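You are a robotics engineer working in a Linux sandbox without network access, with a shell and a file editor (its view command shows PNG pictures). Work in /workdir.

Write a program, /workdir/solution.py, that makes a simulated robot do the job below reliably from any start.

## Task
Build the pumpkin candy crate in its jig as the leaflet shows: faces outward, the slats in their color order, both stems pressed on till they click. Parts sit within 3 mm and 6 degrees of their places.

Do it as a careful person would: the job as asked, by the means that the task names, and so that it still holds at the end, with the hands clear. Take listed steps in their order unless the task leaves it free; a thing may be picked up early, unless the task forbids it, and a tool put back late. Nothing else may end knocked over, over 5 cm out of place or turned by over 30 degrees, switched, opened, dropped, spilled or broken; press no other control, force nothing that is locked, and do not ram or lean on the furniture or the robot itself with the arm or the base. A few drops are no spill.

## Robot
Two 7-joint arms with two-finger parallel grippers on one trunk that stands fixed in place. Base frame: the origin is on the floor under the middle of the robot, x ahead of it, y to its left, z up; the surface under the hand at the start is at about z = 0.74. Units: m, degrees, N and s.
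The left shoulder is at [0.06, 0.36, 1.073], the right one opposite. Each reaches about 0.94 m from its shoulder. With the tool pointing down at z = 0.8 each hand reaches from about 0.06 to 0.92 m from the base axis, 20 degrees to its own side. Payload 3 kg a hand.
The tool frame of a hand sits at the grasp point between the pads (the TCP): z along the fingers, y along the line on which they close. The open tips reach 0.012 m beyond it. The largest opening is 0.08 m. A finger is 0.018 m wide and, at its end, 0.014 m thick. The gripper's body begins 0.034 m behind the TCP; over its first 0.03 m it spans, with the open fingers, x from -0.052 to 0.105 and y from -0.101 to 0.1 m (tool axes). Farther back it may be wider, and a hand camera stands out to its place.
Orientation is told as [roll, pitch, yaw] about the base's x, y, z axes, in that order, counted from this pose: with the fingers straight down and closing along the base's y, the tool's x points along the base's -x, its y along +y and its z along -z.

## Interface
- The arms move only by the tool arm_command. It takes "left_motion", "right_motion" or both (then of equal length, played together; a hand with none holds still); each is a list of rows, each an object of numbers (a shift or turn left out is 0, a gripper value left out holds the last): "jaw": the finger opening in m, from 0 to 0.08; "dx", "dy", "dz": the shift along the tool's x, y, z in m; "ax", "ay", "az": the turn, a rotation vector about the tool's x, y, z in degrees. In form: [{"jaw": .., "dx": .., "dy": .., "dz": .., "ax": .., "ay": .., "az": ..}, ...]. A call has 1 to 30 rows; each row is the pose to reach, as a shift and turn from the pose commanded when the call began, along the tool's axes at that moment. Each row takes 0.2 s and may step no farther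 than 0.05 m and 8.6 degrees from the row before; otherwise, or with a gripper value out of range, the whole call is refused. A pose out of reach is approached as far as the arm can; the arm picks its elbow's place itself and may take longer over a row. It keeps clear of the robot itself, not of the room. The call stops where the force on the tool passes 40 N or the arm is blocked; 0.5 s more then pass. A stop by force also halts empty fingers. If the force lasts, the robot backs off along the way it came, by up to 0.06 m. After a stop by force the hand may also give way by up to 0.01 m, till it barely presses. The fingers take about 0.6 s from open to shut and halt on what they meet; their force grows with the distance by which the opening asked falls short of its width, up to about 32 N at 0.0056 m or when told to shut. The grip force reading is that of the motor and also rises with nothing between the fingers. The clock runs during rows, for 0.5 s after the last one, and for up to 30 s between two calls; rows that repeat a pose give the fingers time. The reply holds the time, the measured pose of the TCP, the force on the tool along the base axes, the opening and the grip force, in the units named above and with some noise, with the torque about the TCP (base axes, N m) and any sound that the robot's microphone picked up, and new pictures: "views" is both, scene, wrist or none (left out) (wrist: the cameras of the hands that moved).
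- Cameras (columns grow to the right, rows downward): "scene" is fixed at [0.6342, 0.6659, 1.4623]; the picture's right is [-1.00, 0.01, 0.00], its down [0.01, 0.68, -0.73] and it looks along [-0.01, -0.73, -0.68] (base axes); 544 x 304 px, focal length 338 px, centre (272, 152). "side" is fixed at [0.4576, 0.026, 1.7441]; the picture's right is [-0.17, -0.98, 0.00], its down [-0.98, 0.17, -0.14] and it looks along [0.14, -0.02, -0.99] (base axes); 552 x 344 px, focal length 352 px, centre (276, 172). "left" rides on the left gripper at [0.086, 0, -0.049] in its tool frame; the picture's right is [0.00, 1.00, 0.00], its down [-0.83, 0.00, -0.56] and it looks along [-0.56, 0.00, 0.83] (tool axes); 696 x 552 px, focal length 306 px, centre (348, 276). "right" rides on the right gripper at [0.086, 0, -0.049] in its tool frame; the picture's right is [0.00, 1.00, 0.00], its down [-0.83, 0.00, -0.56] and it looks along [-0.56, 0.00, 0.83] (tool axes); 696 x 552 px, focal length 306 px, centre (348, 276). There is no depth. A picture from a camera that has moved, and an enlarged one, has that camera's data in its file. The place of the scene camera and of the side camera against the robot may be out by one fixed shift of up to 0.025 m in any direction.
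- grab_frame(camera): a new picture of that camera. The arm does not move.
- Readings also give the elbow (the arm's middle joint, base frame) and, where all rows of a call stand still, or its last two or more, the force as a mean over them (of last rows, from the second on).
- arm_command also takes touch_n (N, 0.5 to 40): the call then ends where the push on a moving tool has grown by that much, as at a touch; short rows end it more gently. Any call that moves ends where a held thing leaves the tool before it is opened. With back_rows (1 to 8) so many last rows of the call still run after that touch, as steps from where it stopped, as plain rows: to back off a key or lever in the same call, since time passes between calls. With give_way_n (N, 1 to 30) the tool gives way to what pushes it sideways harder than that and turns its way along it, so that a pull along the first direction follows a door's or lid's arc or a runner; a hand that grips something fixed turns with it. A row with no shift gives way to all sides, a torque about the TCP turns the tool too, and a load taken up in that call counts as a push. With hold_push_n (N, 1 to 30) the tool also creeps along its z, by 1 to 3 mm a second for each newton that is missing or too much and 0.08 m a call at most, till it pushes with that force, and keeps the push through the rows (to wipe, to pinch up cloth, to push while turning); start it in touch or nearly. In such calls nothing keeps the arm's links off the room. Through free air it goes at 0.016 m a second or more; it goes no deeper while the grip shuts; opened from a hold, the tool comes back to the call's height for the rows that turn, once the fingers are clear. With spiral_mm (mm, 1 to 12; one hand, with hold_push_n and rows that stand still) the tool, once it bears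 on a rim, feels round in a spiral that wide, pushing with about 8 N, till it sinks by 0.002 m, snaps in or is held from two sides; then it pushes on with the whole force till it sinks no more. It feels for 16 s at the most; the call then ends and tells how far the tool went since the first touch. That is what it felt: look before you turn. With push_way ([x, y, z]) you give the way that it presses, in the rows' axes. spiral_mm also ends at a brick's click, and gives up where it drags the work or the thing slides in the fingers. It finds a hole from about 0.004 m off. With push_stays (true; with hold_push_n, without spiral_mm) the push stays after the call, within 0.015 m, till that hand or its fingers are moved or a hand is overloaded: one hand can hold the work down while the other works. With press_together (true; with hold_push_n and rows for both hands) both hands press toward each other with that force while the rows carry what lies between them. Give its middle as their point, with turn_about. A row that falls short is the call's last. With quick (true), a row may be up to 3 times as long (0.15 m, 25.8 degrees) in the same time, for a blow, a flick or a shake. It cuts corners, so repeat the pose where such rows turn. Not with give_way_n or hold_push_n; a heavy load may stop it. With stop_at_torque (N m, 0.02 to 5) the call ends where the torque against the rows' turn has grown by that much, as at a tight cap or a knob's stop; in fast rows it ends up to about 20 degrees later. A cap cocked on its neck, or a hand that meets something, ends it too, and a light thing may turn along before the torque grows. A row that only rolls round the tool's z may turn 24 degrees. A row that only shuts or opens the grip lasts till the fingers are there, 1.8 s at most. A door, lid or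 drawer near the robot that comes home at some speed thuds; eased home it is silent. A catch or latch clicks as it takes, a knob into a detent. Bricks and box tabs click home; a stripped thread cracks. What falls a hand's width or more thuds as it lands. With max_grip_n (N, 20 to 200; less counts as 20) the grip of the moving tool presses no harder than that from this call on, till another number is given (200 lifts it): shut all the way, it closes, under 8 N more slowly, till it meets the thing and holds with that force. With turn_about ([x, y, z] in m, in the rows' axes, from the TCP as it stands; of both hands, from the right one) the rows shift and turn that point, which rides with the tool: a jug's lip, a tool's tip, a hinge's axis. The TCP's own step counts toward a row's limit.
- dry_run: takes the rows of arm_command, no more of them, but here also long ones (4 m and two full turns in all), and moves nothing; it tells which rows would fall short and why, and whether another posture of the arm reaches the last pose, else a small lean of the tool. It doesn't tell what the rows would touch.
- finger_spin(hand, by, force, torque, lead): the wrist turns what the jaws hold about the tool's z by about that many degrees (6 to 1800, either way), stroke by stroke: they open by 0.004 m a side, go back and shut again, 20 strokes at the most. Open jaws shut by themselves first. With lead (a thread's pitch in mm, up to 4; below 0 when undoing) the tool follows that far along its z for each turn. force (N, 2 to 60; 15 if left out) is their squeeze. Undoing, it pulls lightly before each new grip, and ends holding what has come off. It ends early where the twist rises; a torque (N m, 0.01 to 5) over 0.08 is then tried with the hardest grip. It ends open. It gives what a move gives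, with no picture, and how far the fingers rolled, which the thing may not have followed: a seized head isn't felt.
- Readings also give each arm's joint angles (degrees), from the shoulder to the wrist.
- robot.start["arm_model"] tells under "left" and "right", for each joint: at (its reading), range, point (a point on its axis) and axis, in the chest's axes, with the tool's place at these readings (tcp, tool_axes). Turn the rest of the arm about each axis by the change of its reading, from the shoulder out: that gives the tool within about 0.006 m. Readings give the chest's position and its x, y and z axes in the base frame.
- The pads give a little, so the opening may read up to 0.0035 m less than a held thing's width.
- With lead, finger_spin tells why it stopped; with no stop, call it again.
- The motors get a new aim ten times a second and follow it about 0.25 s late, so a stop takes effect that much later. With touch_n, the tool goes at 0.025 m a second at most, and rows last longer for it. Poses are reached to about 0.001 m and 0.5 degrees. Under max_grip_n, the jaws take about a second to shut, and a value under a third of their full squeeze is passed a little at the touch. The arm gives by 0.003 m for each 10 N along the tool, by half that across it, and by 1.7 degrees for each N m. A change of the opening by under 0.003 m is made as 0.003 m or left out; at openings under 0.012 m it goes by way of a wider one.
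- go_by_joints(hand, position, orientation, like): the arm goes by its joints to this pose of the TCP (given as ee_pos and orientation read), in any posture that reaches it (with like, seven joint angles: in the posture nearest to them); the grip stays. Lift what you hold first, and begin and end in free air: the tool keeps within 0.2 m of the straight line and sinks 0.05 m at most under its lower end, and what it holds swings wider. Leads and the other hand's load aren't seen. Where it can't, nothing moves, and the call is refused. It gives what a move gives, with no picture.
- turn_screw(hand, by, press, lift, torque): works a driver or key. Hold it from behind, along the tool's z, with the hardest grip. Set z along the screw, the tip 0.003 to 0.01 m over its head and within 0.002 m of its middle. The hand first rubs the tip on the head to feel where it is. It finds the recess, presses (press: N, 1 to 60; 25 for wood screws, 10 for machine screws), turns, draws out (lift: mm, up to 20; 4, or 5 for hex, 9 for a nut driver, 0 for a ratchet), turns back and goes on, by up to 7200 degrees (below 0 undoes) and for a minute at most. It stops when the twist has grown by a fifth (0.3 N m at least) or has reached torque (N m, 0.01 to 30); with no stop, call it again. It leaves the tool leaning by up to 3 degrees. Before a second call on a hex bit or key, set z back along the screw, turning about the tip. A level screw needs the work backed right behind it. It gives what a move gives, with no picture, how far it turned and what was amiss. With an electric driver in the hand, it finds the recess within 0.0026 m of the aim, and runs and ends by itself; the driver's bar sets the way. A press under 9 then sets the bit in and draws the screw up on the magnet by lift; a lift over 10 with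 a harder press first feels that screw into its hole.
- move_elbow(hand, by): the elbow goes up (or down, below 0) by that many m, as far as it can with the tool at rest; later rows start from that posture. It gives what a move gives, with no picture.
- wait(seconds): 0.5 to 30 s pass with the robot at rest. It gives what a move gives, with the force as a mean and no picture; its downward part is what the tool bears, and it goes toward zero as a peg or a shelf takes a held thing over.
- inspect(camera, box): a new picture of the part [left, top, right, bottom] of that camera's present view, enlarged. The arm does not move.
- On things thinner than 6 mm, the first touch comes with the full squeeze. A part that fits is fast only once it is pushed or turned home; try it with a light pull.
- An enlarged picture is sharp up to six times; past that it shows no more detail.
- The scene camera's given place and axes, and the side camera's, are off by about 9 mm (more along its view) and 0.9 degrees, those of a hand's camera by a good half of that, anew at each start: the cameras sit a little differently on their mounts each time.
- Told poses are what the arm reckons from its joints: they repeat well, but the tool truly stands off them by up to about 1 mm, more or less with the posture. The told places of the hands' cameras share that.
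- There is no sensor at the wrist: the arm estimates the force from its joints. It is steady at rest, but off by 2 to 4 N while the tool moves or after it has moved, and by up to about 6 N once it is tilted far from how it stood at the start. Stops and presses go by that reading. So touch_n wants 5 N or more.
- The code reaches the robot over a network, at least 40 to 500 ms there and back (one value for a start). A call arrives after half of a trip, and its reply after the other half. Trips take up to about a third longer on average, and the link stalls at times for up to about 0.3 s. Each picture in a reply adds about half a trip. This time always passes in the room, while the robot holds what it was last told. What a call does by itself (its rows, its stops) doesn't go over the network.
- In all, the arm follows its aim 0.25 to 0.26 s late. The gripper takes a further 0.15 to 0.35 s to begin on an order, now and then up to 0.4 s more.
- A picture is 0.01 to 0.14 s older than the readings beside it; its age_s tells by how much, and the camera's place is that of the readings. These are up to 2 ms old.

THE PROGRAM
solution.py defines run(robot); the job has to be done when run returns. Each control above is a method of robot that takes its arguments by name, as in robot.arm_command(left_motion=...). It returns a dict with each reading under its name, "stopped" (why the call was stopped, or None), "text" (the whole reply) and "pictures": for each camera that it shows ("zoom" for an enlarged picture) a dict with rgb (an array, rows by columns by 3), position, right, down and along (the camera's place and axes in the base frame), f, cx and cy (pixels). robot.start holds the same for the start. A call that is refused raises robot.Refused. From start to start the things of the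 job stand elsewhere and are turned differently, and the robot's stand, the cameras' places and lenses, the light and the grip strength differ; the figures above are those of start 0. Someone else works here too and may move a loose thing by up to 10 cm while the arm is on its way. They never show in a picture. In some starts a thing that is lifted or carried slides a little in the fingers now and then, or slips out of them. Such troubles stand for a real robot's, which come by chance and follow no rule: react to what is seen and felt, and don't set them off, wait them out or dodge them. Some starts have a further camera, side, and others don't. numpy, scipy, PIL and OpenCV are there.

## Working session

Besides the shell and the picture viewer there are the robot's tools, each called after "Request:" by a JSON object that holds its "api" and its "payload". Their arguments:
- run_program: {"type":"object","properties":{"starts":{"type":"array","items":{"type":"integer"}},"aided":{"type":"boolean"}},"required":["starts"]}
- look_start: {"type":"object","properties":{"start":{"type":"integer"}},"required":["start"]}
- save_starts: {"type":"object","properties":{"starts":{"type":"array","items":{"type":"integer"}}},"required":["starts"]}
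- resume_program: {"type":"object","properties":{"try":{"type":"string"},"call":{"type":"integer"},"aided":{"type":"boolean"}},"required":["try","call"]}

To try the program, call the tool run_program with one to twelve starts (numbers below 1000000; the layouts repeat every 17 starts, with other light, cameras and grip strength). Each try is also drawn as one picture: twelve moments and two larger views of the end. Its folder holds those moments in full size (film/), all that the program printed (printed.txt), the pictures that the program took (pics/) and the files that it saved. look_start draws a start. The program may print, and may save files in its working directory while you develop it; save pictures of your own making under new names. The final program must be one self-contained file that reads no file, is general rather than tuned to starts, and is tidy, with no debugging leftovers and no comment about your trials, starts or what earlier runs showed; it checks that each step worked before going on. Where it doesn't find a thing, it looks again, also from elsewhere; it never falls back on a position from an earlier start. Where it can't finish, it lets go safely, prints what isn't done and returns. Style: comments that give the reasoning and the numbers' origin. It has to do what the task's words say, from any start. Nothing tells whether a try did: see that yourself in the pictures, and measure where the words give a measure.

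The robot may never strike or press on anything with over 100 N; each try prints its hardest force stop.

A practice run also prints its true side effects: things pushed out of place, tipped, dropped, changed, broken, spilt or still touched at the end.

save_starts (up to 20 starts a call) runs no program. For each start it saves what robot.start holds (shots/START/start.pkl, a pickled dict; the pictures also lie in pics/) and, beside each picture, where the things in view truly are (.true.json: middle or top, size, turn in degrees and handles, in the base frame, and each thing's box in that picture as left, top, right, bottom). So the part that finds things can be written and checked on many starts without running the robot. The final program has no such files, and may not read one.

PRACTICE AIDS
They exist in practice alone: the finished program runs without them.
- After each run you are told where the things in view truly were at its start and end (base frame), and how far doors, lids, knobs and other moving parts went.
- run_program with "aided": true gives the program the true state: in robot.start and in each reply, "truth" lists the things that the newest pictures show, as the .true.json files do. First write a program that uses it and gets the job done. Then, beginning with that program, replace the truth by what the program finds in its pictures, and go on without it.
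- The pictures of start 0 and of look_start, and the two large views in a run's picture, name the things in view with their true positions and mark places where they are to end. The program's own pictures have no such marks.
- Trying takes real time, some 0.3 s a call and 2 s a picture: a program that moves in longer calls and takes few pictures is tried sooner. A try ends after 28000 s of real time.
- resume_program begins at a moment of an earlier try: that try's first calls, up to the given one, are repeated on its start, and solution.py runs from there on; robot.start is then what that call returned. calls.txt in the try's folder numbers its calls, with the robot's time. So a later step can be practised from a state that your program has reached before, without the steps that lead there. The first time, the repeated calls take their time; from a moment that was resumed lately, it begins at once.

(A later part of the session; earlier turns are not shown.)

```bash
cd /workdir && cat src/a_geometry.py src/b_model.py
```

```text
"""Builds the pumpkin candy crate in its jig.

The program keeps a model of the kit and fits its edges to the hand cameras' pictures. Each part
is picked by whichever hand and grip has room, lined up over its seat under both cameras, lowered,
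and looked at again before the next one is begun.

Lengths are in mm and angles in degrees. Places are in the kit's frame: its origin is the middle
of the crate floor's top, y runs along the floor toward the slat rails, and z is up.
"""
from contextlib import suppress
from dataclasses import dataclass, replace
from functools import partial
from itertools import groupby, islice, product
from operator import attrgetter, itemgetter

import cv2
import numpy as np
from scipy.ndimage import gaussian_filter1d
from scipy.optimize import linprog
from scipy.spatial import ConvexHull
from scipy.spatial.transform import Rotation

RNG = np.random.default_rng(0)


class Trouble(Exception):
    """A step did not come out as it should."""


class NoWay(Trouble):
    """An arm cannot take the way that it was to go."""


# ---------------------------------------------------------------- poses and shapes

def pose(x=0.0, y=0.0, z=0.0, roll=0.0, pitch=0.0, yaw=0.0):
    T = np.eye(4)
    T[:3, :3] = Rotation.from_euler('xyz', [roll, pitch, yaw], degrees=True).as_matrix()
    T[:3, 3] = x, y, z
    return T


def nudge(v):
    """The pose (or poses) of a shift followed by a rotation vector."""
    v = np.asarray(v, float)
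    T = np.tile(np.eye(4), v.shape[:-1] + (1, 1))
    T[..., :3, :3] = Rotation.from_rotvec(v[..., 3:], degrees=True).as_matrix()
    T[..., :3, 3] = v[..., :3]
    return T


def offset(A, B):
    """The shift and rotation vector that lead from pose A to pose B, in A's axes."""
    D = inv(A) @ B
    return np.r_[D[:3, 3], Rotation.from_matrix(D[:3, :3]).as_rotvec(degrees=True)]


def apart(A, B):
    """The distance and the angle between two poses."""
    return np.linalg.norm(offset(A, B).reshape(2, 3), axis=1)


def raised(T, height):
    T = T.copy()
    T[2, 3] += height
    return T


def backed(T, distance):
    """The tool's pose drawn back as steeply upward as it can go with a part between its fingers."""
    way = np.array([0, 0, 1]) - T[2, 1] * T[:3, 1]
    return pose(*distance * way / np.linalg.norm(way)) @ T


def put(T, X):
    return np.asarray(X) @ T[:3, :3].T + T[:3, 3]


def spread(poses, X):
    """The points as each of the poses puts them."""
    return np.einsum('nij,kj->nki', poses[:, :3, :3], X) + poses[:, None, :3, 3]


inv = np.linalg.inv


class Shape:
    """A solid made of convex pieces, each given by its corners, with a point on every mm of its edges."""

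    def __init__(self, *pieces, paint=-np.inf):
        self.paint, self.planes, rows = paint, [], []  # below the height of its paint it is bare
        for corners in pieces:
            hull = ConvexHull(corners)
            self.planes.append(np.unique(hull.equations.round(5), axis=0))
            for i, k in product(range(len(hull.simplices)), range(3)):
                j = hull.neighbors[i, k]
                sides = hull.equations[[i, j], :3]
                if i < j and sides[0] @ sides[1] < 0.9999:
                    a, b = corners[np.delete(hull.simplices[i], k)]
                    n = int(np.ceil(np.linalg.norm(b - a)))
                    rows += [np.r_[a + (s + 0.5) / n * (b - a), (b - a) / n, sides.ravel()] for s in range(n)]
        rows = np.array(rows)
        X, _, n1, n2 = np.split(rows, 4, axis=1)
        # Where two pieces meet flush, the solid goes on past one face only: that is no edge.
        inside = [self.distance(X + 0.3 * way) < 0 for way in (n1 - n2, n2 - n1, n1 + n2)]
        seam = (inside[0] ^ inside[1]) & ~inside[2]
        # Facets of a round surface meet at under 30 degrees; they show only as its outline.
        sharp = (n1 * n2).sum(1) < 0.85
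        self.sharp = sharp[~(seam & sharp)]
        self.points, self.steps, self.n1, self.n2 = np.split(rows[~(seam & sharp)], 4, axis=1)
        self.corners = np.vstack(pieces)
        self.low, self.high = self.corners.min(0), self.corners.max(0)
        self.bounds = np.c_[np.vstack([np.eye(3), -np.eye(3)]), np.r_[-self.high, self.low]]

    def extremes(self, n, above=-np.inf):
        """So many of its points above that height, each as far as can be from those before."""
        X = self.points[self.points[:, 2] >= above]
        chosen, gaps = [], np.full(len(X), np.inf)
        for _ in range(n):
            chosen.append(X[gaps.argmax()])
            gaps = np.minimum(gaps, np.linalg.norm(X - chosen[-1], axis=1))
        return np.array(chosen)

    def distance(self, X):
        """At least how far the points are outside the solid; below 0 inside."""
        return np.min([(X @ P[:, :3].T + P[:, 3]).max(1) for P in self.planes], axis=0)

    def meets(self, eye, X, swell):
        """At what fraction of the way from the eye to each point the solid, swollen by so much, is first met."""
        def entry(planes, A, B):
            a = A @ planes[:, :3].T + planes[:, 3] - swell
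            rate = (B - A) @ planes[:, :3].T + 1e-9
            enters = np.where(rate < 0, -a / rate, 0).max(1).clip(0)
            return np.where(enters < np.where(rate > 0, -a / rate, np.inf).min(1), enters, np.inf)

        first = entry(self.bounds, eye, X)
        if (near := first < np.inf).any():
            A, B = np.broadcast_to(eye, X.shape)[near], X[near]
            first[near] = np.min([entry(planes, A, B) for planes in self.planes], axis=0)
        return first


def box(*sizes):
    """Corners of a box; each size is a (from, to) pair, or a length about the origin."""
    return np.array(list(product(*[(-v / 2, v / 2) if np.isscalar(v) else v for v in sizes])), float)


def slab(outline, y0, y1):
    return np.array([(x, y, z) for x, z in outline for y in (y0, y1)], float)


def lathe(*rings):
    a = np.radians(np.arange(0, 360, 15))
    return np.vstack([np.c_[r * np.cos(a), r * np.sin(a), np.full(len(a), z)] for r, z in rings])


def slotted(xs, ys, zs, slots):
    """The boxes that are left of a block round its slots, each given as (x, y, half length, half width)."""
    cuts = sorted({*xs, *[x + s * l for x, _, l, _ in slots for s in (-1, 1)]})
    for strip in zip(cuts, cuts[1:]):
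        walls = [y + s * w for x, y, l, w in slots if abs(np.mean(strip) - x) < l for s in (-1, 1)]
        yield from (box(strip, span, zs) for span in np.reshape(sorted([*ys, *walls]), (-1, 2)))


def mirrored(outline):
    return outline + [(-x, z) for x, z in outline]


class Body:
    """A frame, with or without a shape, that may ride on another one."""

    def __init__(self, T, shape=None, parent=None):
        self.T, self.shape, self.parent, self.tint = T, shape, parent, None

    @property
    def world(self):
        return self.T if self.parent is None else self.parent.world @ self.T

    def ride_on(self, parent):
        self.T, self.parent = self.world if parent is None else inv(parent.world) @ self.world, parent

    def meets(self, eye, X, swell=0.0):
        back = inv(self.world)
        return self.shape.meets(put(back, eye), put(back, X), swell)


def clearance(these, those, enough=30.0):
    """The narrowest gap between two sets of bodies. Convex solids first meet at an edge of one of them."""
    gap = enough
    for a, b in product(these, those):
        D = inv(b.world) @ a.world
        for T, probe, solid in ((D, a.shape, b.shape), (inv(D), b.shape, a.shape)):
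            C = put(T, probe.corners)
            if np.maximum(C.min(0) - solid.high, solid.low - C.max(0)).max() > gap:
                break
            X = put(T, probe.points[::3])
            X = X[np.maximum(X - solid.high, solid.low - X).max(1) < gap]
            if len(X):
                gap = min(gap, solid.distance(X).min())
    return gap


# ---------------------------------------------------------------- the kit and the hands
# Sizes are measured from calibrated close-up pictures, to about 0.3 mm where parts mate.

DOWN = pose(pitch=180)  # the tool with its fingers straight down, closing along y
BOARD_Z, TABLE_Z = -20, -29
AHEAD = np.array([750, 0, 769])  # in the robot's frame: amid its work space, as high as the floor's top

# The floor and the rack each have a mortise for each end and a slot for each divider.
MORTISE, SLOT = (30.5, 10.5), (25.4, 3.4)
FLOOR = Shape(*slotted((-62, 62), (-105, 105), (BOARD_Z, 0),
                       [(0, s * y, *size) for y, size in ((82, MORTISE), (24, SLOT)) for s in (-1, 1)]))
RACK = Shape(*slotted((-190, 70), (-304.5, -160.5), (BOARD_Z, -2),
                      [(x, y, *size) for x, size in ((15, MORTISE), (-145, SLOT)) for y in (-190, -275)]))
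BOARD = Shape(box((-210, 110), 660, (TABLE_Z, BOARD_Z)))
CLEATS = Shape(*[cleat * (s, s, 1) for s in (-1, 1)
                 for cleat in (box((62.5, 76.5), 164, (BOARD_Z, -8)), box(86, (105.5, 119.5), (BOARD_Z, -8)))])
# The slats wait on edge in two notched rails, the dowel in two forks, and the stems in two blocks.
NOTCHES = np.arange(-175, 36, 42)
TEETH = np.reshape(sorted([-196, *NOTCHES - 3.4, *NOTCHES + 3.4, 56]), (-1, 2))
RAILS = Shape(*[box(xs, (y - 9, y + 9), zs) for y in (179, 291)
                for xs, zs in [((-196, 56), (BOARD_Z, -17))] + [(tooth, (-17, -7)) for tooth in TEETH]])
RESTS = Shape(*[box((a, b), (y - 7, y + 7), (BOARD_Z, top)) for y in (-50, 50)
                for a, b, top in ((-172, -162.4, -3), (-162.4, -149.6, -10), (-149.6, -140, -3))],
              *[box((-167, -143), (y - 12, y + 12), (BOARD_Z, -7)) for y in (-122, 122)])
CRATE = Shape(box(150, 184, (0, 112)))  # the room that the finished crate takes up
TABLE = Shape(box((-330, 400), 1400, (TABLE_Z - 30, TABLE_Z)))

# An end stands on its shoulder with its face toward +y. Its back has two grooves for the slats
# and a notch for the dowel, all 9 deep; its top has the stem's hole.
PUMPKIN = [(58, 0), (69, 26), (73.4, 39.5), (74.8, 54), (72.8, 70), (67.5, 82.5), (59.7, 93.8), (51.4, 101),
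           (44.6, 106), (34, 110), (20, 112), (6.4, 112)]
END = Shape(slab(mirrored(PUMPKIN), -1, 10), box(60, 20, (-15, 0)), box(12.8, (-10, -1), (0, 98.5)),
            *[slab([(s * x, z) for x, z in piece], -10, -1) for s in (-1, 1)
              for piece in (PUMPKIN[:8] + [(51.4, 0)], PUMPKIN[8:] + [(6.4, 0), (44.6, 0)])])
STEM_HOLE = pose(0, 4.5, 112)
SLAT = Shape(np.vstack([box(160, 6, 24), box(158, 4, 26)]))
DIVIDER = Shape(slab(mirrored([(42.5, 0), (42.5, 63), (35.5, 70)]), -3, 3), box(50, 6, (-15, 0)), paint=-0.1)
DOWEL = Shape(lathe((5, -80), (6, -79), (6, 79), (5, 80))[:, [2, 1, 0]])
STEM = Shape(lathe((2.2, -10), (3, -9), (3, 0)), lathe((13, 0), (13, 3), (8.5, 6)),
             lathe((8.5, 6), (7.5, 26), (6, 28)), paint=-0.1)
LYING = pose(z=13.3, pitch=103, yaw=180)  # a stem at rest on the rims of its flange and top

# The paints and woods, as the logarithms of red over green and of blue over green.
TINTS = {'end': (0.64, -0.62), 'divider': (0.12, -0.18), 'dowel': (0.21, -0.37), 'stem': (-0.18, -0.5),
         'black slat': (0.14, -0.15), 'green slat': (-0.15, -0.52), 'purple slat': (0.31, 0.26)}

# The hand in its tool frame, from its description and pictures: palm, one finger, and camera and wrist behind.
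PALM = Shape(box(38, 202, (-105, -35)))
FINGER = Shape(np.vstack([box(18, (0, 14), (11, 12)), box(21, (0, 25), (-35, -20))]))
WRIST = Shape(box((-52, -19), 32, (-80, -45)),
              slab([(71, -63), (97, -50), (109, -69), (85, -82)], -15, 15),
              slab([(19, -93), (19, -101), (80, -69), (80, -77)], -6, 6),
              lathe((31, -92), (31, -108)), lathe((44, -108), (60, -125), (60, -260)))
MOUNT = pose(86, 0, -49, roll=-34.2, yaw=90)  # the hand camera, before it is calibrated


@dataclass(eq=False)
class Grip:
    """A way to hold a part: the tool's pose on it, the width between the pads, and how unwelcome it is."""
    T: np.ndarray
    width: float
    cost: float = 0.0
    true: bool = True  # whether the part keeps its pose as the pads close on it
    gap: float = 7  # on each side of the part, as the fingers go past it
    skew: float = 0  # how far the hand is rolled off the part's faces; the pads turn the part by that as they close

    @property
    def opening(self):
        return min(self.width + 2 * self.gap, 80)


def grips(width, spots, tilts, frame=np.eye(4), true=True):
    """Grips that close along the frame's y at the (x, z, cost) spots, with the camera on either side."""
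    return [Grip(frame @ pose(x, 0, z, pitch=tilt) @ pose(yaw=yaw) @ DOWN, width, cost + 0.1 * abs(tilt), true)
            for (x, z, cost), tilt, yaw in product(spots, tilts, (0, 180))]


def stem_grips(frame):
    """Grips on a fallen stem, closing along this frame's y. It is stubby enough for the pads to span it any way."""
    y, slant = put(inv(frame), STEM.corners)[:, 1], np.degrees(np.arcsin(min(abs(frame[2, 1]), 1)))
    frame, width, cost = frame @ pose(y=(y.min() + y.max()) / 2), np.ptp(y), slant / 15
    found = grips(width, [(0, z, cost + z / 8) for z in (2.5, 5.5, 10)], range(-45, 46, 15), frame, slant < 1)
    for side in (-1, 1):  # by the very tips, for the farthest reach
        found += grips(width, [(6 * side, 5.5, cost + 4)], [45 * side], frame, False)
    return found


def rim_grips(shape, width):
    """Grips on a fallen plate's two faces, at whichever part of its rim stands out."""
    found = []
    for angle in range(45, 316, 45):
        frame = pose(z=(shape.low + shape.high)[2] / 2, pitch=angle)
        X = put(inv(frame), shape.corners)
        x, _, z = X[X[:, 2] > X[:, 2].max() - 1].mean(0)
        found += grips(width, [(x, z - 12, 10), (x, z, 14)], (0, -20, 20, -40, 40), frame)
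    return found


def flat_grips(width, spot, heights):
    """Grips for a plate that lies on either face, across a spot at which it is narrow enough for the jaws."""
    return [grip for roll, z in product((90, -90), heights)
            for grip in grips(width, [(0, z, 10 + z / 2)], STEEP_TILTS, spot @ pose(roll=roll) @ pose(yaw=90))]


TILTS, STEEP_TILTS = (0, -10, 10, -20, 20, -30, 30), range(-60, 61, 15)
TENON = pose(z=-11.5)
# A grip costs more as the pads get less of the part, or take it farther off its middle.
END_GRIPS = (grips(20, [(0, 89, 0), (0, 93, 2), (0, 99, 5)], TILTS + (-40, 40))
             + rim_grips(END, 20) + flat_grips(60, TENON, (3, 6, 11)))
# The hand follows a slat down between the ends only if it holds it off the middle, with its camera over one of them.
# One that lies flat is taken by its edges, also off the middle, which leaves room for the other hand.
SLAT_GRIPS = (grips(6, [(x, z, x / 20 + z - 9) for x in (0, 20, 32, 41, 47) for z in (9, 12)], range(-20, 21, 5))
              + grips(6, [(68, 9, 8), (68, 15, 12)], range(-45, 46, 15))
              + grips(6, [(70, 0, 8), (79, 0, 12)], (60, 75, 90))
              + grips(26, [(x, z, 8 + abs(x - 50) / 10 + z / 2) for x in (0, 25, 50, 72) for z in (5, 10, 13)],
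                      STEEP_TILTS, pose(roll=90)))
# The palm cannot sink below the ends' tops, so a divider is held by the upper 9 mm of its rim.
DIVIDER_GRIPS = (grips(6, [(x, 73, x / 20) for x in (0, 12, 22)], TILTS[:5]) + rim_grips(DIVIDER, 6)
                 + flat_grips(50, TENON, (5, 10, 13)) + flat_grips(70, pose(36, 0, 35, pitch=90), (5, 10, 13)))
# Beside the crate the palm has room only past its ends, so a dowel that lies there is taken by its tip.
DOWEL_GRIPS = (grips(12, [(x, z, x / 10 + z - 1) for x in (0, 25, 50, 62, 68, 74) for z in (1, 7.5)], TILTS)
               + grips(12, [(x, z, x / 10 + z) for x in (62, 68, 74) for z in (3, 7.5)], (-60, -45, -38, 38, 45, 60)))
# A hand that leans toward a lying stem's top can stand it up; most other grips only serve to lay it elsewhere.
STEM_GRIPS = (grips(23, [(0, 21, 0)], TILTS[:3]) + grips(25, [(0, 19, 3)], (-20, -32, -45))
              + grips(25, [(-6, 17, 0)], (-58, -66)) + stem_grips(inv(LYING) @ pose(-10, 0, 11)))


@dataclass
class Kind:
    """What all parts of one shape have in common."""
    name: str
    shape: Shape
    grips: list
    turns: list  # the turns after which the part is the same as before
    doubles: list  # sets of turns after which it only looks much the same
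    axis: int = None  # of a round part


def wheeled(height, *angles):
    """Turns of a part in its own plane, about the point at this height."""
    return [pose(z=height, pitch=angle) @ pose(z=-height) for angle in angles]


HALF_TURN = [pose(), pose(yaw=180)]
KINDS = {kind.name: kind for kind in (
    Kind('end', END, END_GRIPS, [pose()], [wheeled(56, 180)]),
    Kind('slat', SLAT, SLAT_GRIPS, HALF_TURN + [pose(roll=180), pose(pitch=180)], []),
    Kind('divider', DIVIDER, DIVIDER_GRIPS, HALF_TURN, [wheeled(27.5, 90, 180, 270), wheeled(35, 180)]),
    Kind('dowel', DOWEL, DOWEL_GRIPS, HALF_TURN, [], axis=0),
    Kind('stem', STEM, STEM_GRIPS, [pose(yaw=a) for a in range(0, 360, 30)], [], axis=2))}

# A play tells how far a pose may be off, as standard deviations: along x, y and z, then about them.
RACK_PLAY = (1, 1, 0.3, 0.5, 0.5, 1)  # in its slot on the board
REST_PLAY = (1.5, 1.5, 0.2, 0.3, 0.3, 3)  # on a known surface
LOOSE_PLAY = (1.5, 1.5, 1.5, 3, 3, 3)  # anyhow, after a rough search
SEAT_PLAY = (0.5, 0.5, 0.2, 0.2, 0.2, 0.5)  # the joints of the kit have about 0.5 mm to either side
DROP_PLAY = (0.6, 0.6, 2, 0.8, 0.8, 0.4)  # let go in its joint, it may have stuck on the way down
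GRIP_PLAY = (2.5, 0.4, 2.5, 0.5, 3, 0.5)  # a held part can slide and pivot between the pads, but hardly across them
FIRM_PLAY = (0.01, 0.4, 0.01, 0.5, 0.01, 0.5)  # the same, where too little of it shows to tell a slide or pivot
ARM_PLAY = (0.8, 0.8, 0.8, 0.1, 0.1, 0.1)  # the tool stands up to 1 mm off its told pose
MOUNT_PLAY = (3, 3, 6, 0.5, 0.5, 0.5)  # a hand camera's given place is off most along its view


class Part(Body):
    """A piece of the kit, at the pose where it was last seen or is now held."""

    def __init__(self, kind, *homes):
        """homes are the slots in which it may wait. A stem may lie anywhere, so it begins as lost."""
        self.kind, self.homes, self.lost = KINDS[kind], homes, kind == 'stem'
        super().__init__(None if self.lost else homes[0], self.kind.shape)
        self.middle = self.shape.extremes(60, self.shape.paint).mean(0)
        self.size = (self.shape.high - self.shape.low).max()
        self.failed = []  # the tool's poses at which the fingers did not get hold of it
        self.play = LOOSE_PLAY if self.lost else RACK_PLAY
        self.rename(kind)

    def rename(self, name):
        self.name, self.tint = name, TINTS.get(name)

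    @property
    def centre(self):
        return put(self.world, self.middle)

    def level(self):
        """Rolls the model of a round part about its axis, till its y lies level as its grips expect."""
        k, R = self.kind.axis, self.T[:3, :3]
        if k is not None and abs(R[2, k]) < 0.99:
            y = np.cross((0, 0, 1), R[:, k])
            self.T[:3, :3] = Rotation.align_vectors([R[:, k], y], np.eye(3)[[k, 1]])[0].as_matrix()

    def rest(self, bodies):
        """Lets the model sink, and tip by up to 8 degrees, till its middle is as low as the bodies under it allow."""
        X, middle = put(self.T, self.shape.points[::2]), self.centre
        over = X + (0, 0, 5)
        room = np.min([body.meets(over, over - (0, 0, 1)) for body in bodies], axis=0).clip(0, 200) - 5
        lift = np.c_[np.ones(len(X)), np.radians(np.cross(X - middle, (0, 0, 1))[:, :2])]
        free = room > -4.9  # the others lie against a wall
        z, *tip = linprog((1, 0, 0), -lift[free], room[free], bounds=[(-8, 20), (-8, 8), (-8, 8)]).x
        self.T = nudge([*middle + (0, 0, z), *tip, 0]) @ pose(*-middle) @ self.T

    def miss(self, goal):
        """How far the corners that go in first, the lowest ones, are from where they would be at the goal."""
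        there = put(goal, self.shape.corners)
        return (put(self.world, self.shape.corners) - there)[there[:, 2] < there[:, 2].min() + 1.5]

    def near(self, T, distance):
        return np.linalg.norm(put(T, self.middle) - self.centre) < distance

    def sits(self, goal):
        """Whether it is at the goal in any of its turns, with a margin on the task's 3 mm and 6 degrees."""
        middle = pose(*self.middle)
        return any((apart(self.world @ middle, goal @ turn @ middle) < (2.6, 5)).all() for turn in self.kind.turns)
```

```bash
cd /workdir && cat src/c_vision.py src/d_arm.py
```

```text
# ---------------------------------------------------------------- pictures

GRAIN = 0.08  # the contrast of wood grain stays under this


class View:
    """A picture, the tool and the mount that carried its camera, and the hands that stood in its way."""

    def __init__(self, picture, tool, mount, hands):
        self.tool, self.mount, self.hands, self.rgb = tool, mount, hands, picture['rgb']
        self.f, self.centre = picture['f'], np.array([picture['cx'], picture['cy']]) - 0.5
        self.size = np.array(self.rgb.shape[1::-1])
        # In logarithms an edge is as strong in shade as in light; the 25 keeps dark grain down.
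        self.image = np.log(self.rgb.astype(np.float32) + 25)

    @property
    def camera(self):
        return self.tool.world @ self.mount.T

    @property
    def eye(self):
        return self.camera[:3, 3]

    def pixels(self, X, frame=np.eye(4)):
        c = put(inv(self.camera) @ frame, X)
        return c[..., :2] / np.maximum(c[..., 2:], 1) * self.f + self.centre

    def within(self, uv):
        return ((uv > 4) & (uv < self.size - 5)).all(-1)

    def sees(self, X, scene, owner=None):
        """Which of the points lie in the picture with nothing before them."""
        seen = self.within(self.pixels(X))
        # An edge that rests on another body still shows: it is tested from 3 mm nearer the eye.
        nearer = X + 3 * (self.eye - X) / np.linalg.norm(self.eye - X, axis=1, keepdims=True)
        for body in scene + self.hands:
            tested, swell = (X, -0.2) if body is owner else (nearer, 0.3)
            seen[seen] = body.meets(self.eye, tested[seen], swell) >= 1
        return seen

    def outline(self, body, scene):
        """Points every 5 pixels on the body's visible edges, their pixels, outward normals and weights."""
        shape, W = body.shape, body.world
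        to_eye = put(inv(W), self.eye) - shape.points
        front1, front2 = (shape.n1 * to_eye).sum(1) > 0, (shape.n2 * to_eye).sum(1) > 0
        i = np.flatnonzero((front1 ^ front2) | (front1 & shape.sharp))
        uv = self.pixels(shape.points[i], W)
        along = self.pixels(shape.points[i] + shape.steps[i], W) - uv
        length = np.linalg.norm(along, axis=1) + 1e-9
        k = np.flatnonzero(np.diff(np.cumsum(length * self.within(uv)) // 5, prepend=0))
        k = k[self.sees(put(W, shape.points[i[k]]), scene, body)]
        i, uv, normal = i[k], uv[k], (along / length[:, None])[k] @ [[0, 1], [-1, 0]]
        outward = self.pixels(shape.points[i] + shape.n1[i] + shape.n2[i], W) - uv
        normal[(normal * outward).sum(1) < 0] *= -1
        # A crease between two faces of one colour shows less surely than the outline does.
        return shape.points[i], uv, normal, np.where((front1 ^ front2)[i], 1.0, 0.5)


def sample(image, uv):
    """The image's values at any array of pixel places."""
    flat = np.float32(uv).reshape(-1, 1, 2)
    values = [cv2.remap(image, flat[i:i + 30000], None, cv2.INTER_LINEAR, borderMode=cv2.BORDER_REPLICATE)
              for i in range(0, len(flat), 30000)]
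    return np.concatenate(values).reshape(uv.shape[:-1] + image.shape[2:])


def likeness(colour, tint):
    """How well colours (as logarithms) match a tint, from 0 to 1. Shade and gloss make a tint paler."""
    chroma = colour[..., ::2] - colour[..., 1:2]
    depth = (chroma @ tint / np.dot(tint, tint)).clip(0.6, 1.4)
    return np.exp(-0.5 * ((chroma - depth[..., None] * tint) ** 2).sum(-1) / 0.1 ** 2)


class Edges:
    """The edges that the model predicts in some views, each with the contrast found across it.

    The contrast is sampled so many mm to either side, in at most 12 units of at least a pixel.
    """

    def __init__(self, pairs, scene, span):
        self.groups, rows, weights, owned = [], [], [], []
        self.places = np.arange(-12, 12.1, 0.5)
        for view, body in pairs:
            X, uv, normal, weight = view.outline(body, scene)
            if len(X) > 3:
                unit = max(1.0, span / 12 * view.f / np.median(np.linalg.norm(put(body.world, X) - view.eye, axis=1)))
                image = view.image if unit < 1.5 else cv2.GaussianBlur(view.image, (0, 0), unit / 2)
                line = uv[:, None] + unit * self.places[:, None] * normal[:, None]
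                along = unit * (normal @ [[0, 1], [-1, 0]])[:, None]
                colour = np.mean([sample(image, line + k * along) for k in range(-2, 3)], axis=0)
                rows.append(2 * np.linalg.norm(gaussian_filter1d(colour, 1.6, axis=1, order=1), axis=2))
                # An edge counts fully only where the body's own colour lies just inside it.
                inside = colour[:, (np.arange(len(self.places)) - 4).clip(0)]
                owned.append(np.ones_like(rows[-1]) if body.tint is None else 0.15 + 0.85 * likeness(inside, body.tint))
                owned[-1][X[:, 2] < body.shape.paint] = 1
                weights.append(weight)
                self.groups.append((view, body, X, uv, normal / unit))
        if not rows:
            return
        self.contrast, self.weight = np.vstack(rows), np.concatenate(weights)
        self.merit = np.vstack(owned) * self.contrast / (self.contrast + GRAIN)
        rising = np.diff(self.contrast) > 0
        self.peak = np.pad(rising[:, :-1] & ~rising[:, 1:], ((0, 0), (1, 1)))

    def moved(self):
        """How far each edge has moved across itself since it was sampled."""
        return np.concatenate([((view.pixels(X, body.world) - uv) * n).sum(1) for view, body, X, uv, n in self.groups])

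    def nearest(self, guess, tolerance):
        """The place of the likeliest edge near each guess, and how far to trust it."""
        closeness = np.exp(-0.5 * ((self.places - guess[:, None]) / (1.5 * tolerance)) ** 2)
        row, k = np.arange(len(guess)), (self.peak * self.merit * closeness).argmax(1).clip(1, len(self.places) - 2)
        a, b, c = (self.contrast[row, k + d] for d in (-1, 0, 1))
        found = self.places[k] + 0.25 * np.clip((a - c) / np.minimum(a - 2 * b + c, -1e-9), -1, 1)
        return found, self.merit[row, k] * self.peak[row, k] / (1 + ((found - guess) / tolerance) ** 2) ** 2

    def search(self, slopes, start):
        """The step from the start, in standard deviations, that lays most edges on contrast (cross-entropy search)."""
        rows = RNG.permutation(len(slopes))[:600]
        weight = self.weight[rows] / self.weight[rows].sum()
        step, cloud = -start, np.eye(len(start))
        for blur in (4, 3, 3, 2, 2, 1.5, 1, 1):
            gain = gaussian_filter1d(self.merit[rows], blur, axis=1)
            gain -= gain.mean(1, keepdims=True)
            gain[:, [0, -1]] = 0
            trials = RNG.multivariate_normal(step, cloud, 1500, method='cholesky')
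            at = np.rint(2 * (trials @ slopes[rows].T + 12)).astype(int).clip(0, len(self.places) - 1)
            score = gain[np.arange(len(rows)), at] @ weight - 0.001 * ((start + trials) ** 2).sum(1)
            best = trials[np.argsort(-score)[:60]]
            step, cloud = best.mean(0), 0.3 * cloud + 0.7 * np.atleast_2d(np.cov(best.T))
        return step


def fit(pairs, free, scene, spans):
    """Moves the free frames till the edges of the bodies lie on those in the views paired with them.

    free gives each frame's six standard deviations, in its own axes. There is one pass for each
    span (mm to either side of an edge); a span of 0 only polishes.
    """
    starts = {frame: frame.T for frame in free}
    sigma = np.concatenate(list(free.values()))
    axes = np.diag(sigma)[sigma > 0]

    def place(q):
        for frame, D in zip(free, nudge((q @ axes).reshape(-1, 6))):
            frame.T = starts[frame] @ D

    q = np.zeros(len(axes))
    for span in spans:
        edges = Edges(pairs, scene, span)
        if not edges.groups:
            return
        slopes = []
        for probe in 1e-3 * np.eye(len(q)):
            place(q + probe)
            slopes.append(edges.moved() / 1e-3)
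        slopes = np.transpose(slopes)
        step = edges.search(slopes, q) if span else np.zeros(len(q))
        for tolerance in (2, 1.5, 1.2, 1, 0.8):
            found, trust = edges.nearest(slopes @ step, tolerance)
            weighted = slopes.T * (trust * edges.weight)
            step = np.linalg.solve(weighted @ slopes + np.eye(len(q)), weighted @ found - q)
        q = q + step
        place(q)


def support(views, body, scene):
    """How well the pictures bear out the body's edges, from 0 to 1."""
    edges = Edges([(view, body) for view in views], scene, 0)
    return np.average(edges.nearest(np.zeros(len(edges.weight)), 2)[1], weights=edges.weight) if edges.groups else 0


def hunt(score, poses, scatter, rounds):
    """Breeds the best-scoring poses, with ever less scatter, and gives the best of all."""
    for k in range(rounds):
        best = poses[np.argsort(-score(poses))[:200]]
        poses = np.vstack([best, best.repeat(9, 0) @ nudge(RNG.normal(size=(1800, 6)) * scatter * 0.75 ** k)])
    return poses[score(poses).argmax()]


class Traces:
    """The signs of a part in a view, on every third pixel: its tint, and edges that the known scene doesn't explain."""

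    def __init__(self, view, part, scene):
        self.view, bodies = view, scene + view.hands
        uv = np.stack(np.meshgrid(*[np.arange(1, n, 3) for n in view.size]), axis=-1)
        rays = np.dstack([(uv - view.centre) / view.f, np.ones(uv.shape[:2])]) @ view.camera[:3, :3].T
        self.rays = (rays / np.linalg.norm(rays, axis=2, keepdims=True)).reshape(-1, 3)
        depths = np.reshape([body.meets(view.eye, view.eye + self.rays, 1) for body in bodies], (-1, *uv.shape[:2]))
        self.depth, owners = np.float32(depths.min(0).clip(0, 2000)), depths.argmin(0)
        mm = view.f / np.median(self.depth)  # in pixels

        colour = cv2.blur(view.image, (3, 3))[1::3, 1::3]
        like, green, pallor = likeness(colour, part.tint), colour[..., 1], colour[..., 2] - colour[..., 1]
        if part.name == 'black slat':  # wood in grey shade has its tint, but is not half as dark as lit wood
            like *= ((np.percentile(green, 90) - green - 0.5) / 0.3).clip(0, 1)
        if part.name == 'divider':  # its white paint is only a little paler than the wood beside it
            wood = np.array([body.shape in (BOARD, RACK) for body in bodies])[owners]
            like *= ((pallor - np.median(np.append(pallor[wood], TINTS['dowel'][1])) - 0.04) / 0.06).clip(0, 1)
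        alike = [body.tint is not None and np.hypot(*np.subtract(body.tint, part.tint)) < 0.2 for body in bodies]
        twins = cv2.dilate(np.uint8(alike)[owners], np.ones((3, 3)))
        # A wide patch of much the same tint, such as the mat, counts for less than a spot of 20 mm.
        self.tint = np.float32(np.where(twins, -0.1, like - 0.6 * cv2.GaussianBlur(like, (0, 0), 20 * mm / 3) - 0.25))
        if part.name == 'dowel':  # bare wood, like the board: only its edges tell
            self.tint *= 0

        known, blur = np.zeros(green.shape, np.uint8), max(1, mm)
        known[tuple(np.vstack([view.outline(body, scene)[1] for body in bodies]).T[::-1].astype(int) // 3)] = 1
        unknown = 1 - cv2.dilate(known, np.ones((3, 3)), iterations=round(max(1, 0.8 * mm)))
        gradient = np.gradient(cv2.GaussianBlur(view.image, (0, 0), blur), axis=(0, 1))
        contrast = 2.5 * blur * np.linalg.norm(gradient, axis=(0, 3))  # a blurred step is 2.5 sigma wide
        edges = cv2.blur((contrast / GRAIN / 1.5 - 1).clip(0, 1), (3, 3))[1::3, 1::3] * unknown
        edges = cv2.GaussianBlur(edges, (0, 0), 0.5 * mm)
        # Edges amid clutter, such as the leaflet's print, count for less, and so do those far from the tint.
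        clutter = cv2.GaussianBlur(edges, (0, 0), 20 * mm / 3)
        near = cv2.GaussianBlur(cv2.dilate(like, np.ones((3, 3))), (0, 0), 0.5 * mm)
        self.edges = np.float32(edges * near - clutter - 0.1 * unknown)

    def discount(self, earlier):
        """Strikes out what an earlier picture already showed on the table round the board."""
        X = (self.view.eye + self.rays * self.depth.reshape(-1, 1)).reshape(*self.depth.shape, 3)
        uv, beside = (earlier.view.pixels(X) - 1) / 3, X[..., 2] < BOARD_Z - 3
        for now, then in ((self.tint, earlier.tint), (self.edges, earlier.edges)):
            now[beside & (sample(cv2.dilate(then, np.ones((5, 5))), uv) > 0)] = -0.1

    def leads(self, n):
        """So many points on the rays of the likeliest pixels, up to 60 mm before what is known to lie behind."""
        odds = (self.tint.clip(0) + 0.5 * self.edges.clip(0)).ravel().astype(float) ** 2 + 1e-9
        k = RNG.choice(len(odds), n, p=odds / odds.sum())
        return self.view.eye + self.rays[k] * (self.depth.ravel()[k] - RNG.uniform(0, 60, n))[:, None]

    def score(self, signs, X):
        """The signs under each set of points; those that are hidden or out of the picture count against it a little.

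        It grows with the set's area, or a thin part could stand edge-on anywhere within its trace.
        """
        uv, distance = self.view.pixels(X), np.linalg.norm(X - self.view.eye, axis=-1)
        shown = self.view.within(uv) & (distance < sample(self.depth, (uv - 1) / 3) + 4)
        spots = (uv - uv.mean(1, keepdims=True)) * distance.mean(1)[:, None, None] / self.view.f
        area = np.abs(np.linalg.det(spots.transpose(0, 2, 1) @ spots / X.shape[1])).clip(0, 1e7) ** 0.25
        return np.where(shown, sample(signs, (uv - 1) / 3), -0.05).mean(-1) * area


def track_down(part, traces, allowed):
    """The pose at which the part would best fill its traces in all the views."""
    painted = 0.95 * (part.shape.extremes(40, part.shape.paint) - part.middle)
    rim = part.shape.extremes(50) - part.middle

    def score(poses):
        A, B = spread(poses, painted), spread(poses, rim)
        in_reach = (np.abs(poses[:, :3, 3] - (-70, 0, 60)) < (260, 560, 90)).all(1)  # on the table, round the board
        return sum(t.score(t.tint, A) + t.score(t.edges, B) for t in traces) - 1e3 * ~(in_reach & allowed(poses))

    poses = nudge(np.c_[np.vstack([trace.leads(2000) for trace in traces]), np.zeros((2000 * len(traces), 3))])
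    poses[:, :3, :3] = Rotation.random(len(poses), random_state=RNG).as_matrix()
    return hunt(score, poses, np.array([10, 10, 10, 25, 25, 25]), 9) @ pose(*-part.middle)


# ---------------------------------------------------------------- the arms

def hand(tool, opening):
    """The bodies of a hand on this frame: two fingers, the palm, the wrist."""
    return [Body(pose(yaw=yaw) @ pose(y=opening / 2), FINGER, tool) for yaw in (0, 180)] + [
        Body(np.eye(4), shape, tool) for shape in (PALM, WRIST)]


def aimed(target, heading, slope, distance):
    """The tool's pose whose camera looks at the target from so far, toward the heading and down the slope."""
    camera = pose(*target, yaw=heading) @ pose(pitch=slope - 55.8) @ DOWN @ pose(roll=-34.2, yaw=90)
    return camera @ pose(z=-distance) @ inv(MOUNT)


class Arm:
    """One arm with its hand and camera. Every move is reckoned from where the tool was last seen to be."""

    def __init__(self, robot, side, stand):
        self.robot, self.side, self.stand = robot, side, stand
        self.sign = 1 if side == 'left' else -1
        start = robot.start
        shoulder = start['arm_model'][side]['point'][0] @ np.array(start['chest axes']) + start['chest position']
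        self.shoulder = 1000 * shoulder - AHEAD
        self.lens, self.mount = start['pictures'][side], Body(MOUNT)
        self.tool, self.load, self.grip, self.clicks = Body(np.eye(4)), None, None, 0
        self.note(start)
        self.easy_posture = self.joints

    def note(self, reply):
        """Takes in a reply's readings. The tool rides on the told pose, offset by what the pictures last showed."""
        position, orientation = np.array(reply[self.side + '_ee_pos']), reply[self.side + '_orientation']
        told = pose(*(1000 * position - AHEAD), *orientation) @ DOWN
        self.tool = Body(self.tool.T, parent=Body(told, parent=self.stand))
        self.joints, self.opening = reply[self.side + '_joint angles'], 1000 * reply[self.side + '_gripper_width']
        self.clicks += 'snap' in str(reply.get('heard'))
        if self.load:
            self.load.parent = self.tool

    def hand(self):
        return hand(self.tool, self.opening)

    def slack(self, T):
        """How much farther the arm could stretch with the tool at T.

        By the arm model the last joint crosses 207 behind the TCP, the wrist lies 88 beside
        that, and the arm is 719 long from shoulder to wrist.
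        """
        x, y, z = put(inv(T) @ self.stand.T, self.shoulder)
        return 719 - np.hypot(np.hypot(x, y) - 88, z + 207)

    def drawn_in(self, T, slack):
        """The pose, shifted level toward the shoulder if it leaves the arm less than this slack."""
        way = (put(self.stand.T, self.shoulder) - T[:3, 3]) * (1, 1, 0)
        return pose(*way / np.linalg.norm(way) * max(0, slack - self.slack(T))) @ T

    def lean_and_yaw(self, T):
        """Splits the tool's orientation into a lean off the vertical and a yaw on the last joint's range."""
        x, y, z = T[:3, 2]
        lean = np.array([y, -x, 0]) * np.degrees(np.arctan2(np.hypot(x, y), -z)) / (np.hypot(x, y) + 1e-12)
        level = nudge(np.r_[0, 0, 0, -lean]) @ T @ DOWN
        x, y, _ = T[:3, 3] - put(self.stand.T, self.shoulder)
        # The last joint stands mid-range with the hand turned 45 inward of the arm's heading.
        middle = np.degrees(np.arctan2(y, x)) - 45 * self.sign
        turned = (np.degrees(np.arctan2(level[1, 0], level[0, 0])) - middle + 180) % 360 - 180
        return lean, middle + turned, abs(turned)

    def line(self, A, B, step=40, turn=8):
        """The poses on the straight way from A to B, at most a step and a turn apart (a row may take 50 and 8.6)."""
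        a, b = (np.r_[T[:3, 3], lean, yaw] for T in (A, B) for lean, yaw, _ in [self.lean_and_yaw(T)])
        angle = np.linalg.norm((b - a)[3:6]) + abs((b - a)[6])
        n = int(np.ceil(max(np.linalg.norm((b - a)[:3]) / step, angle / turn, 1e-3)))
        return [nudge(v[:6]) @ pose(yaw=v[6]) @ DOWN for v in np.linspace(a, b, n + 1)[1:]]

    def rows(self, start, poses, jaw=None):
        """The poses as the robot takes them: shifts in m and turns, from the start and in its axes."""
        shifts = [offset(start, T) / (1000, 1000, 1000, 1, 1, 1) for T in poses]
        rows = [dict(zip(('dx', 'dy', 'dz', 'ax', 'ay', 'az'), shift.tolist())) for shift in shifts]
        return {self.side + '_motion': rows if jaw is None else [dict(row, jaw=jaw / 1000) for row in rows]}

    def reaches(self, *poses):
        """Asks the robot whether the arm could pass through these poses in turn."""
        way = [T for A, B in zip((self.tool.world,) + poses, poses) for T in self.line(A, B, 400, 60)]
        return not any('fall short' in key for key in self.robot.dry_run(**self.rows(self.tool.world, way[:30])))

    def follow(self, poses, jaw=None, touch=None):
        """Runs through the poses and lets the arm settle. Tells whether a touch of so many N cut that short."""
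        poses = [self.tool.world] + poses + poses[-1:] * 3  # the arm follows its aim 0.25 s late
        guard = {'touch_n': touch} if touch else {}
        for i in range(0, len(poses) - 1, 22):  # 22 rows keep a call's turn under half a circle
            reply = self.robot.arm_command(**self.rows(poses[i], poses[i + 1:i + 23], jaw), **guard)
            self.note(reply)
            stopped = reply['stopped'] or ''
            if self.load and ('left the tool' in stopped or self.opening < 2):
                self.load.lost = True
                self.unload()
                self.set_jaws(self.grip.opening)  # the fingers may have shut on it where it landed
                raise Trouble('it slipped from the fingers')
            if touch and 'as was asked' in stopped:
                return True
            if stopped:
                raise Trouble(f'the {self.side} arm was {stopped}')
            if any('out of reach' in key for key in reply) and (apart(self.tool.world, poses[-1]) > 4).any():
                raise NoWay(f'the {self.side} arm fell short')
        return False

    def move(self, T, step=20, **options):
        return self.follow(self.line(self.tool.world, T, step), **options)

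    def set_jaws(self, opening):
        self.follow([self.tool.world] * 2, jaw=opening)  # with the settling rows, time for the fingers' whole way

    def go_by_joints(self, T, like):
        told = inv(self.stand.T) @ T @ inv(DOWN)
        orientation = Rotation.from_matrix(told[:3, :3]).as_euler('xyz', degrees=True)
        with suppress(self.robot.Refused):
            self.note(self.robot.go_by_joints(hand=self.side, position=((told[:3, 3] + AHEAD) / 1000).tolist(),
                                              orientation=orientation.tolist(), like=np.array(like).tolist()))

    def straighten(self):
        """The first and third joints creep against each other from move to move. This unwinds them before one stops."""
        if abs(self.joints[2]) > 15 or abs(self.joints[4]) > 90:
            self.go_by_joints(self.tool.parent.world, np.multiply(self.joints, (0, 1, 0, 1, 0, 1, 1)))

    def untangle(self):
        """Frees a wrist that has wound up against a stop: straight up without turning, then on by the joints."""
        with suppress(NoWay):
            self.move(self.drawn_in(raised(self.tool.world, max(0, 300 - self.tool.world[2, 3])), 5))
        if self.tool.world[2, 3] > 220:  # by the joints the tool may sink 50, and the crate is 140 high
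            self.go_by_joints(pose(-200, 280 * self.sign, 350, yaw=-45 * self.sign) @ DOWN, self.easy_posture)

    def unload(self):
        if self.load:
            self.load.ride_on(None)
        self.load = None

    def travel(self, goal, obstacles, jaw=None, land=True):
        """Goes up, across and, if it is to land, down to the goal; no higher than keeps it 12 mm from everything."""
        start, ghost = self.tool.world, Body(np.eye(4))
        moving = hand(ghost, self.opening) + ([] if jaw is None else hand(ghost, jaw)[:2])
        slack = min(3, self.slack(start), self.slack(goal))
        if self.load:
            moving.append(Body(self.load.T, self.load.shape, ghost))

        def free(T, gap=12):
            ghost.T = self.drawn_in(T, slack)
            return clearance(moving, obstacles, gap) >= gap

        def tight(leg):
            return not all(free(T, 5) for T in self.line(*leg, 10))

        for back, top in product((0, 80, 160), np.arange(min(start[2, 3], goal[2, 3]), 420, 15)):
            corners = [raised(T, max(0, top - T[2, 3])) for T in (start, goal)]
            if back:  # a way round, nearer to the robot
                corners[1:1] = [pose(x=-back) @ T for T in corners]
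            legs = list(zip([start] + corners, corners + [goal]))
            if all(map(free, corners)) and all(free(T) for A, B in legs[1:-1] for T in self.line(A, B, 15)):
                break
        else:
            raise NoWay(f'there is no free way for the {self.side} hand')
        # Where the way up or down is tight it is felt out. Each corner is repeated, or the arm would cut it.
        for careful, stretch in groupby(legs if land else legs[:-1], tight):
            way = [T for A, B in stretch for T in self.line(A, B, 20 if self.load else 40) + [B]]
            if self.follow([self.drawn_in(T, slack) for T in way], jaw, touch=15 if careful else None):
                raise NoWay(f'the {self.side} hand has met something')

    def feel_down(self, goal):
        """Lowers the fingers to the goal beside a part. Tells whether they got there."""
        if self.move(goal, step=5, touch=12):  # the tips may just have met what a thin part lies on
            self.move(backed(self.tool.world, 1.5))
        return apart(self.tool.world, goal)[0] < 4

    def picture(self, points, hands):
        """A picture enlarged to the points, up to the six times that stay sharp."""
        whole = View(self.lens, self.tool, self.mount, [])
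        uv = whole.pixels(points).clip(0, whole.size)
        size = whole.size * np.clip((np.ptp(uv, axis=0) / whole.size).max(), 1 / 6, 1)
        corner = ((uv.min(0) + uv.max(0) - size) / 2).clip(0, whole.size - size)
        reply = self.robot.inspect(camera=self.side, box=[round(v) for v in np.r_[corner, corner + size]])
        return View(reply['pictures']['zoom'], self.tool, self.mount, hands)
```

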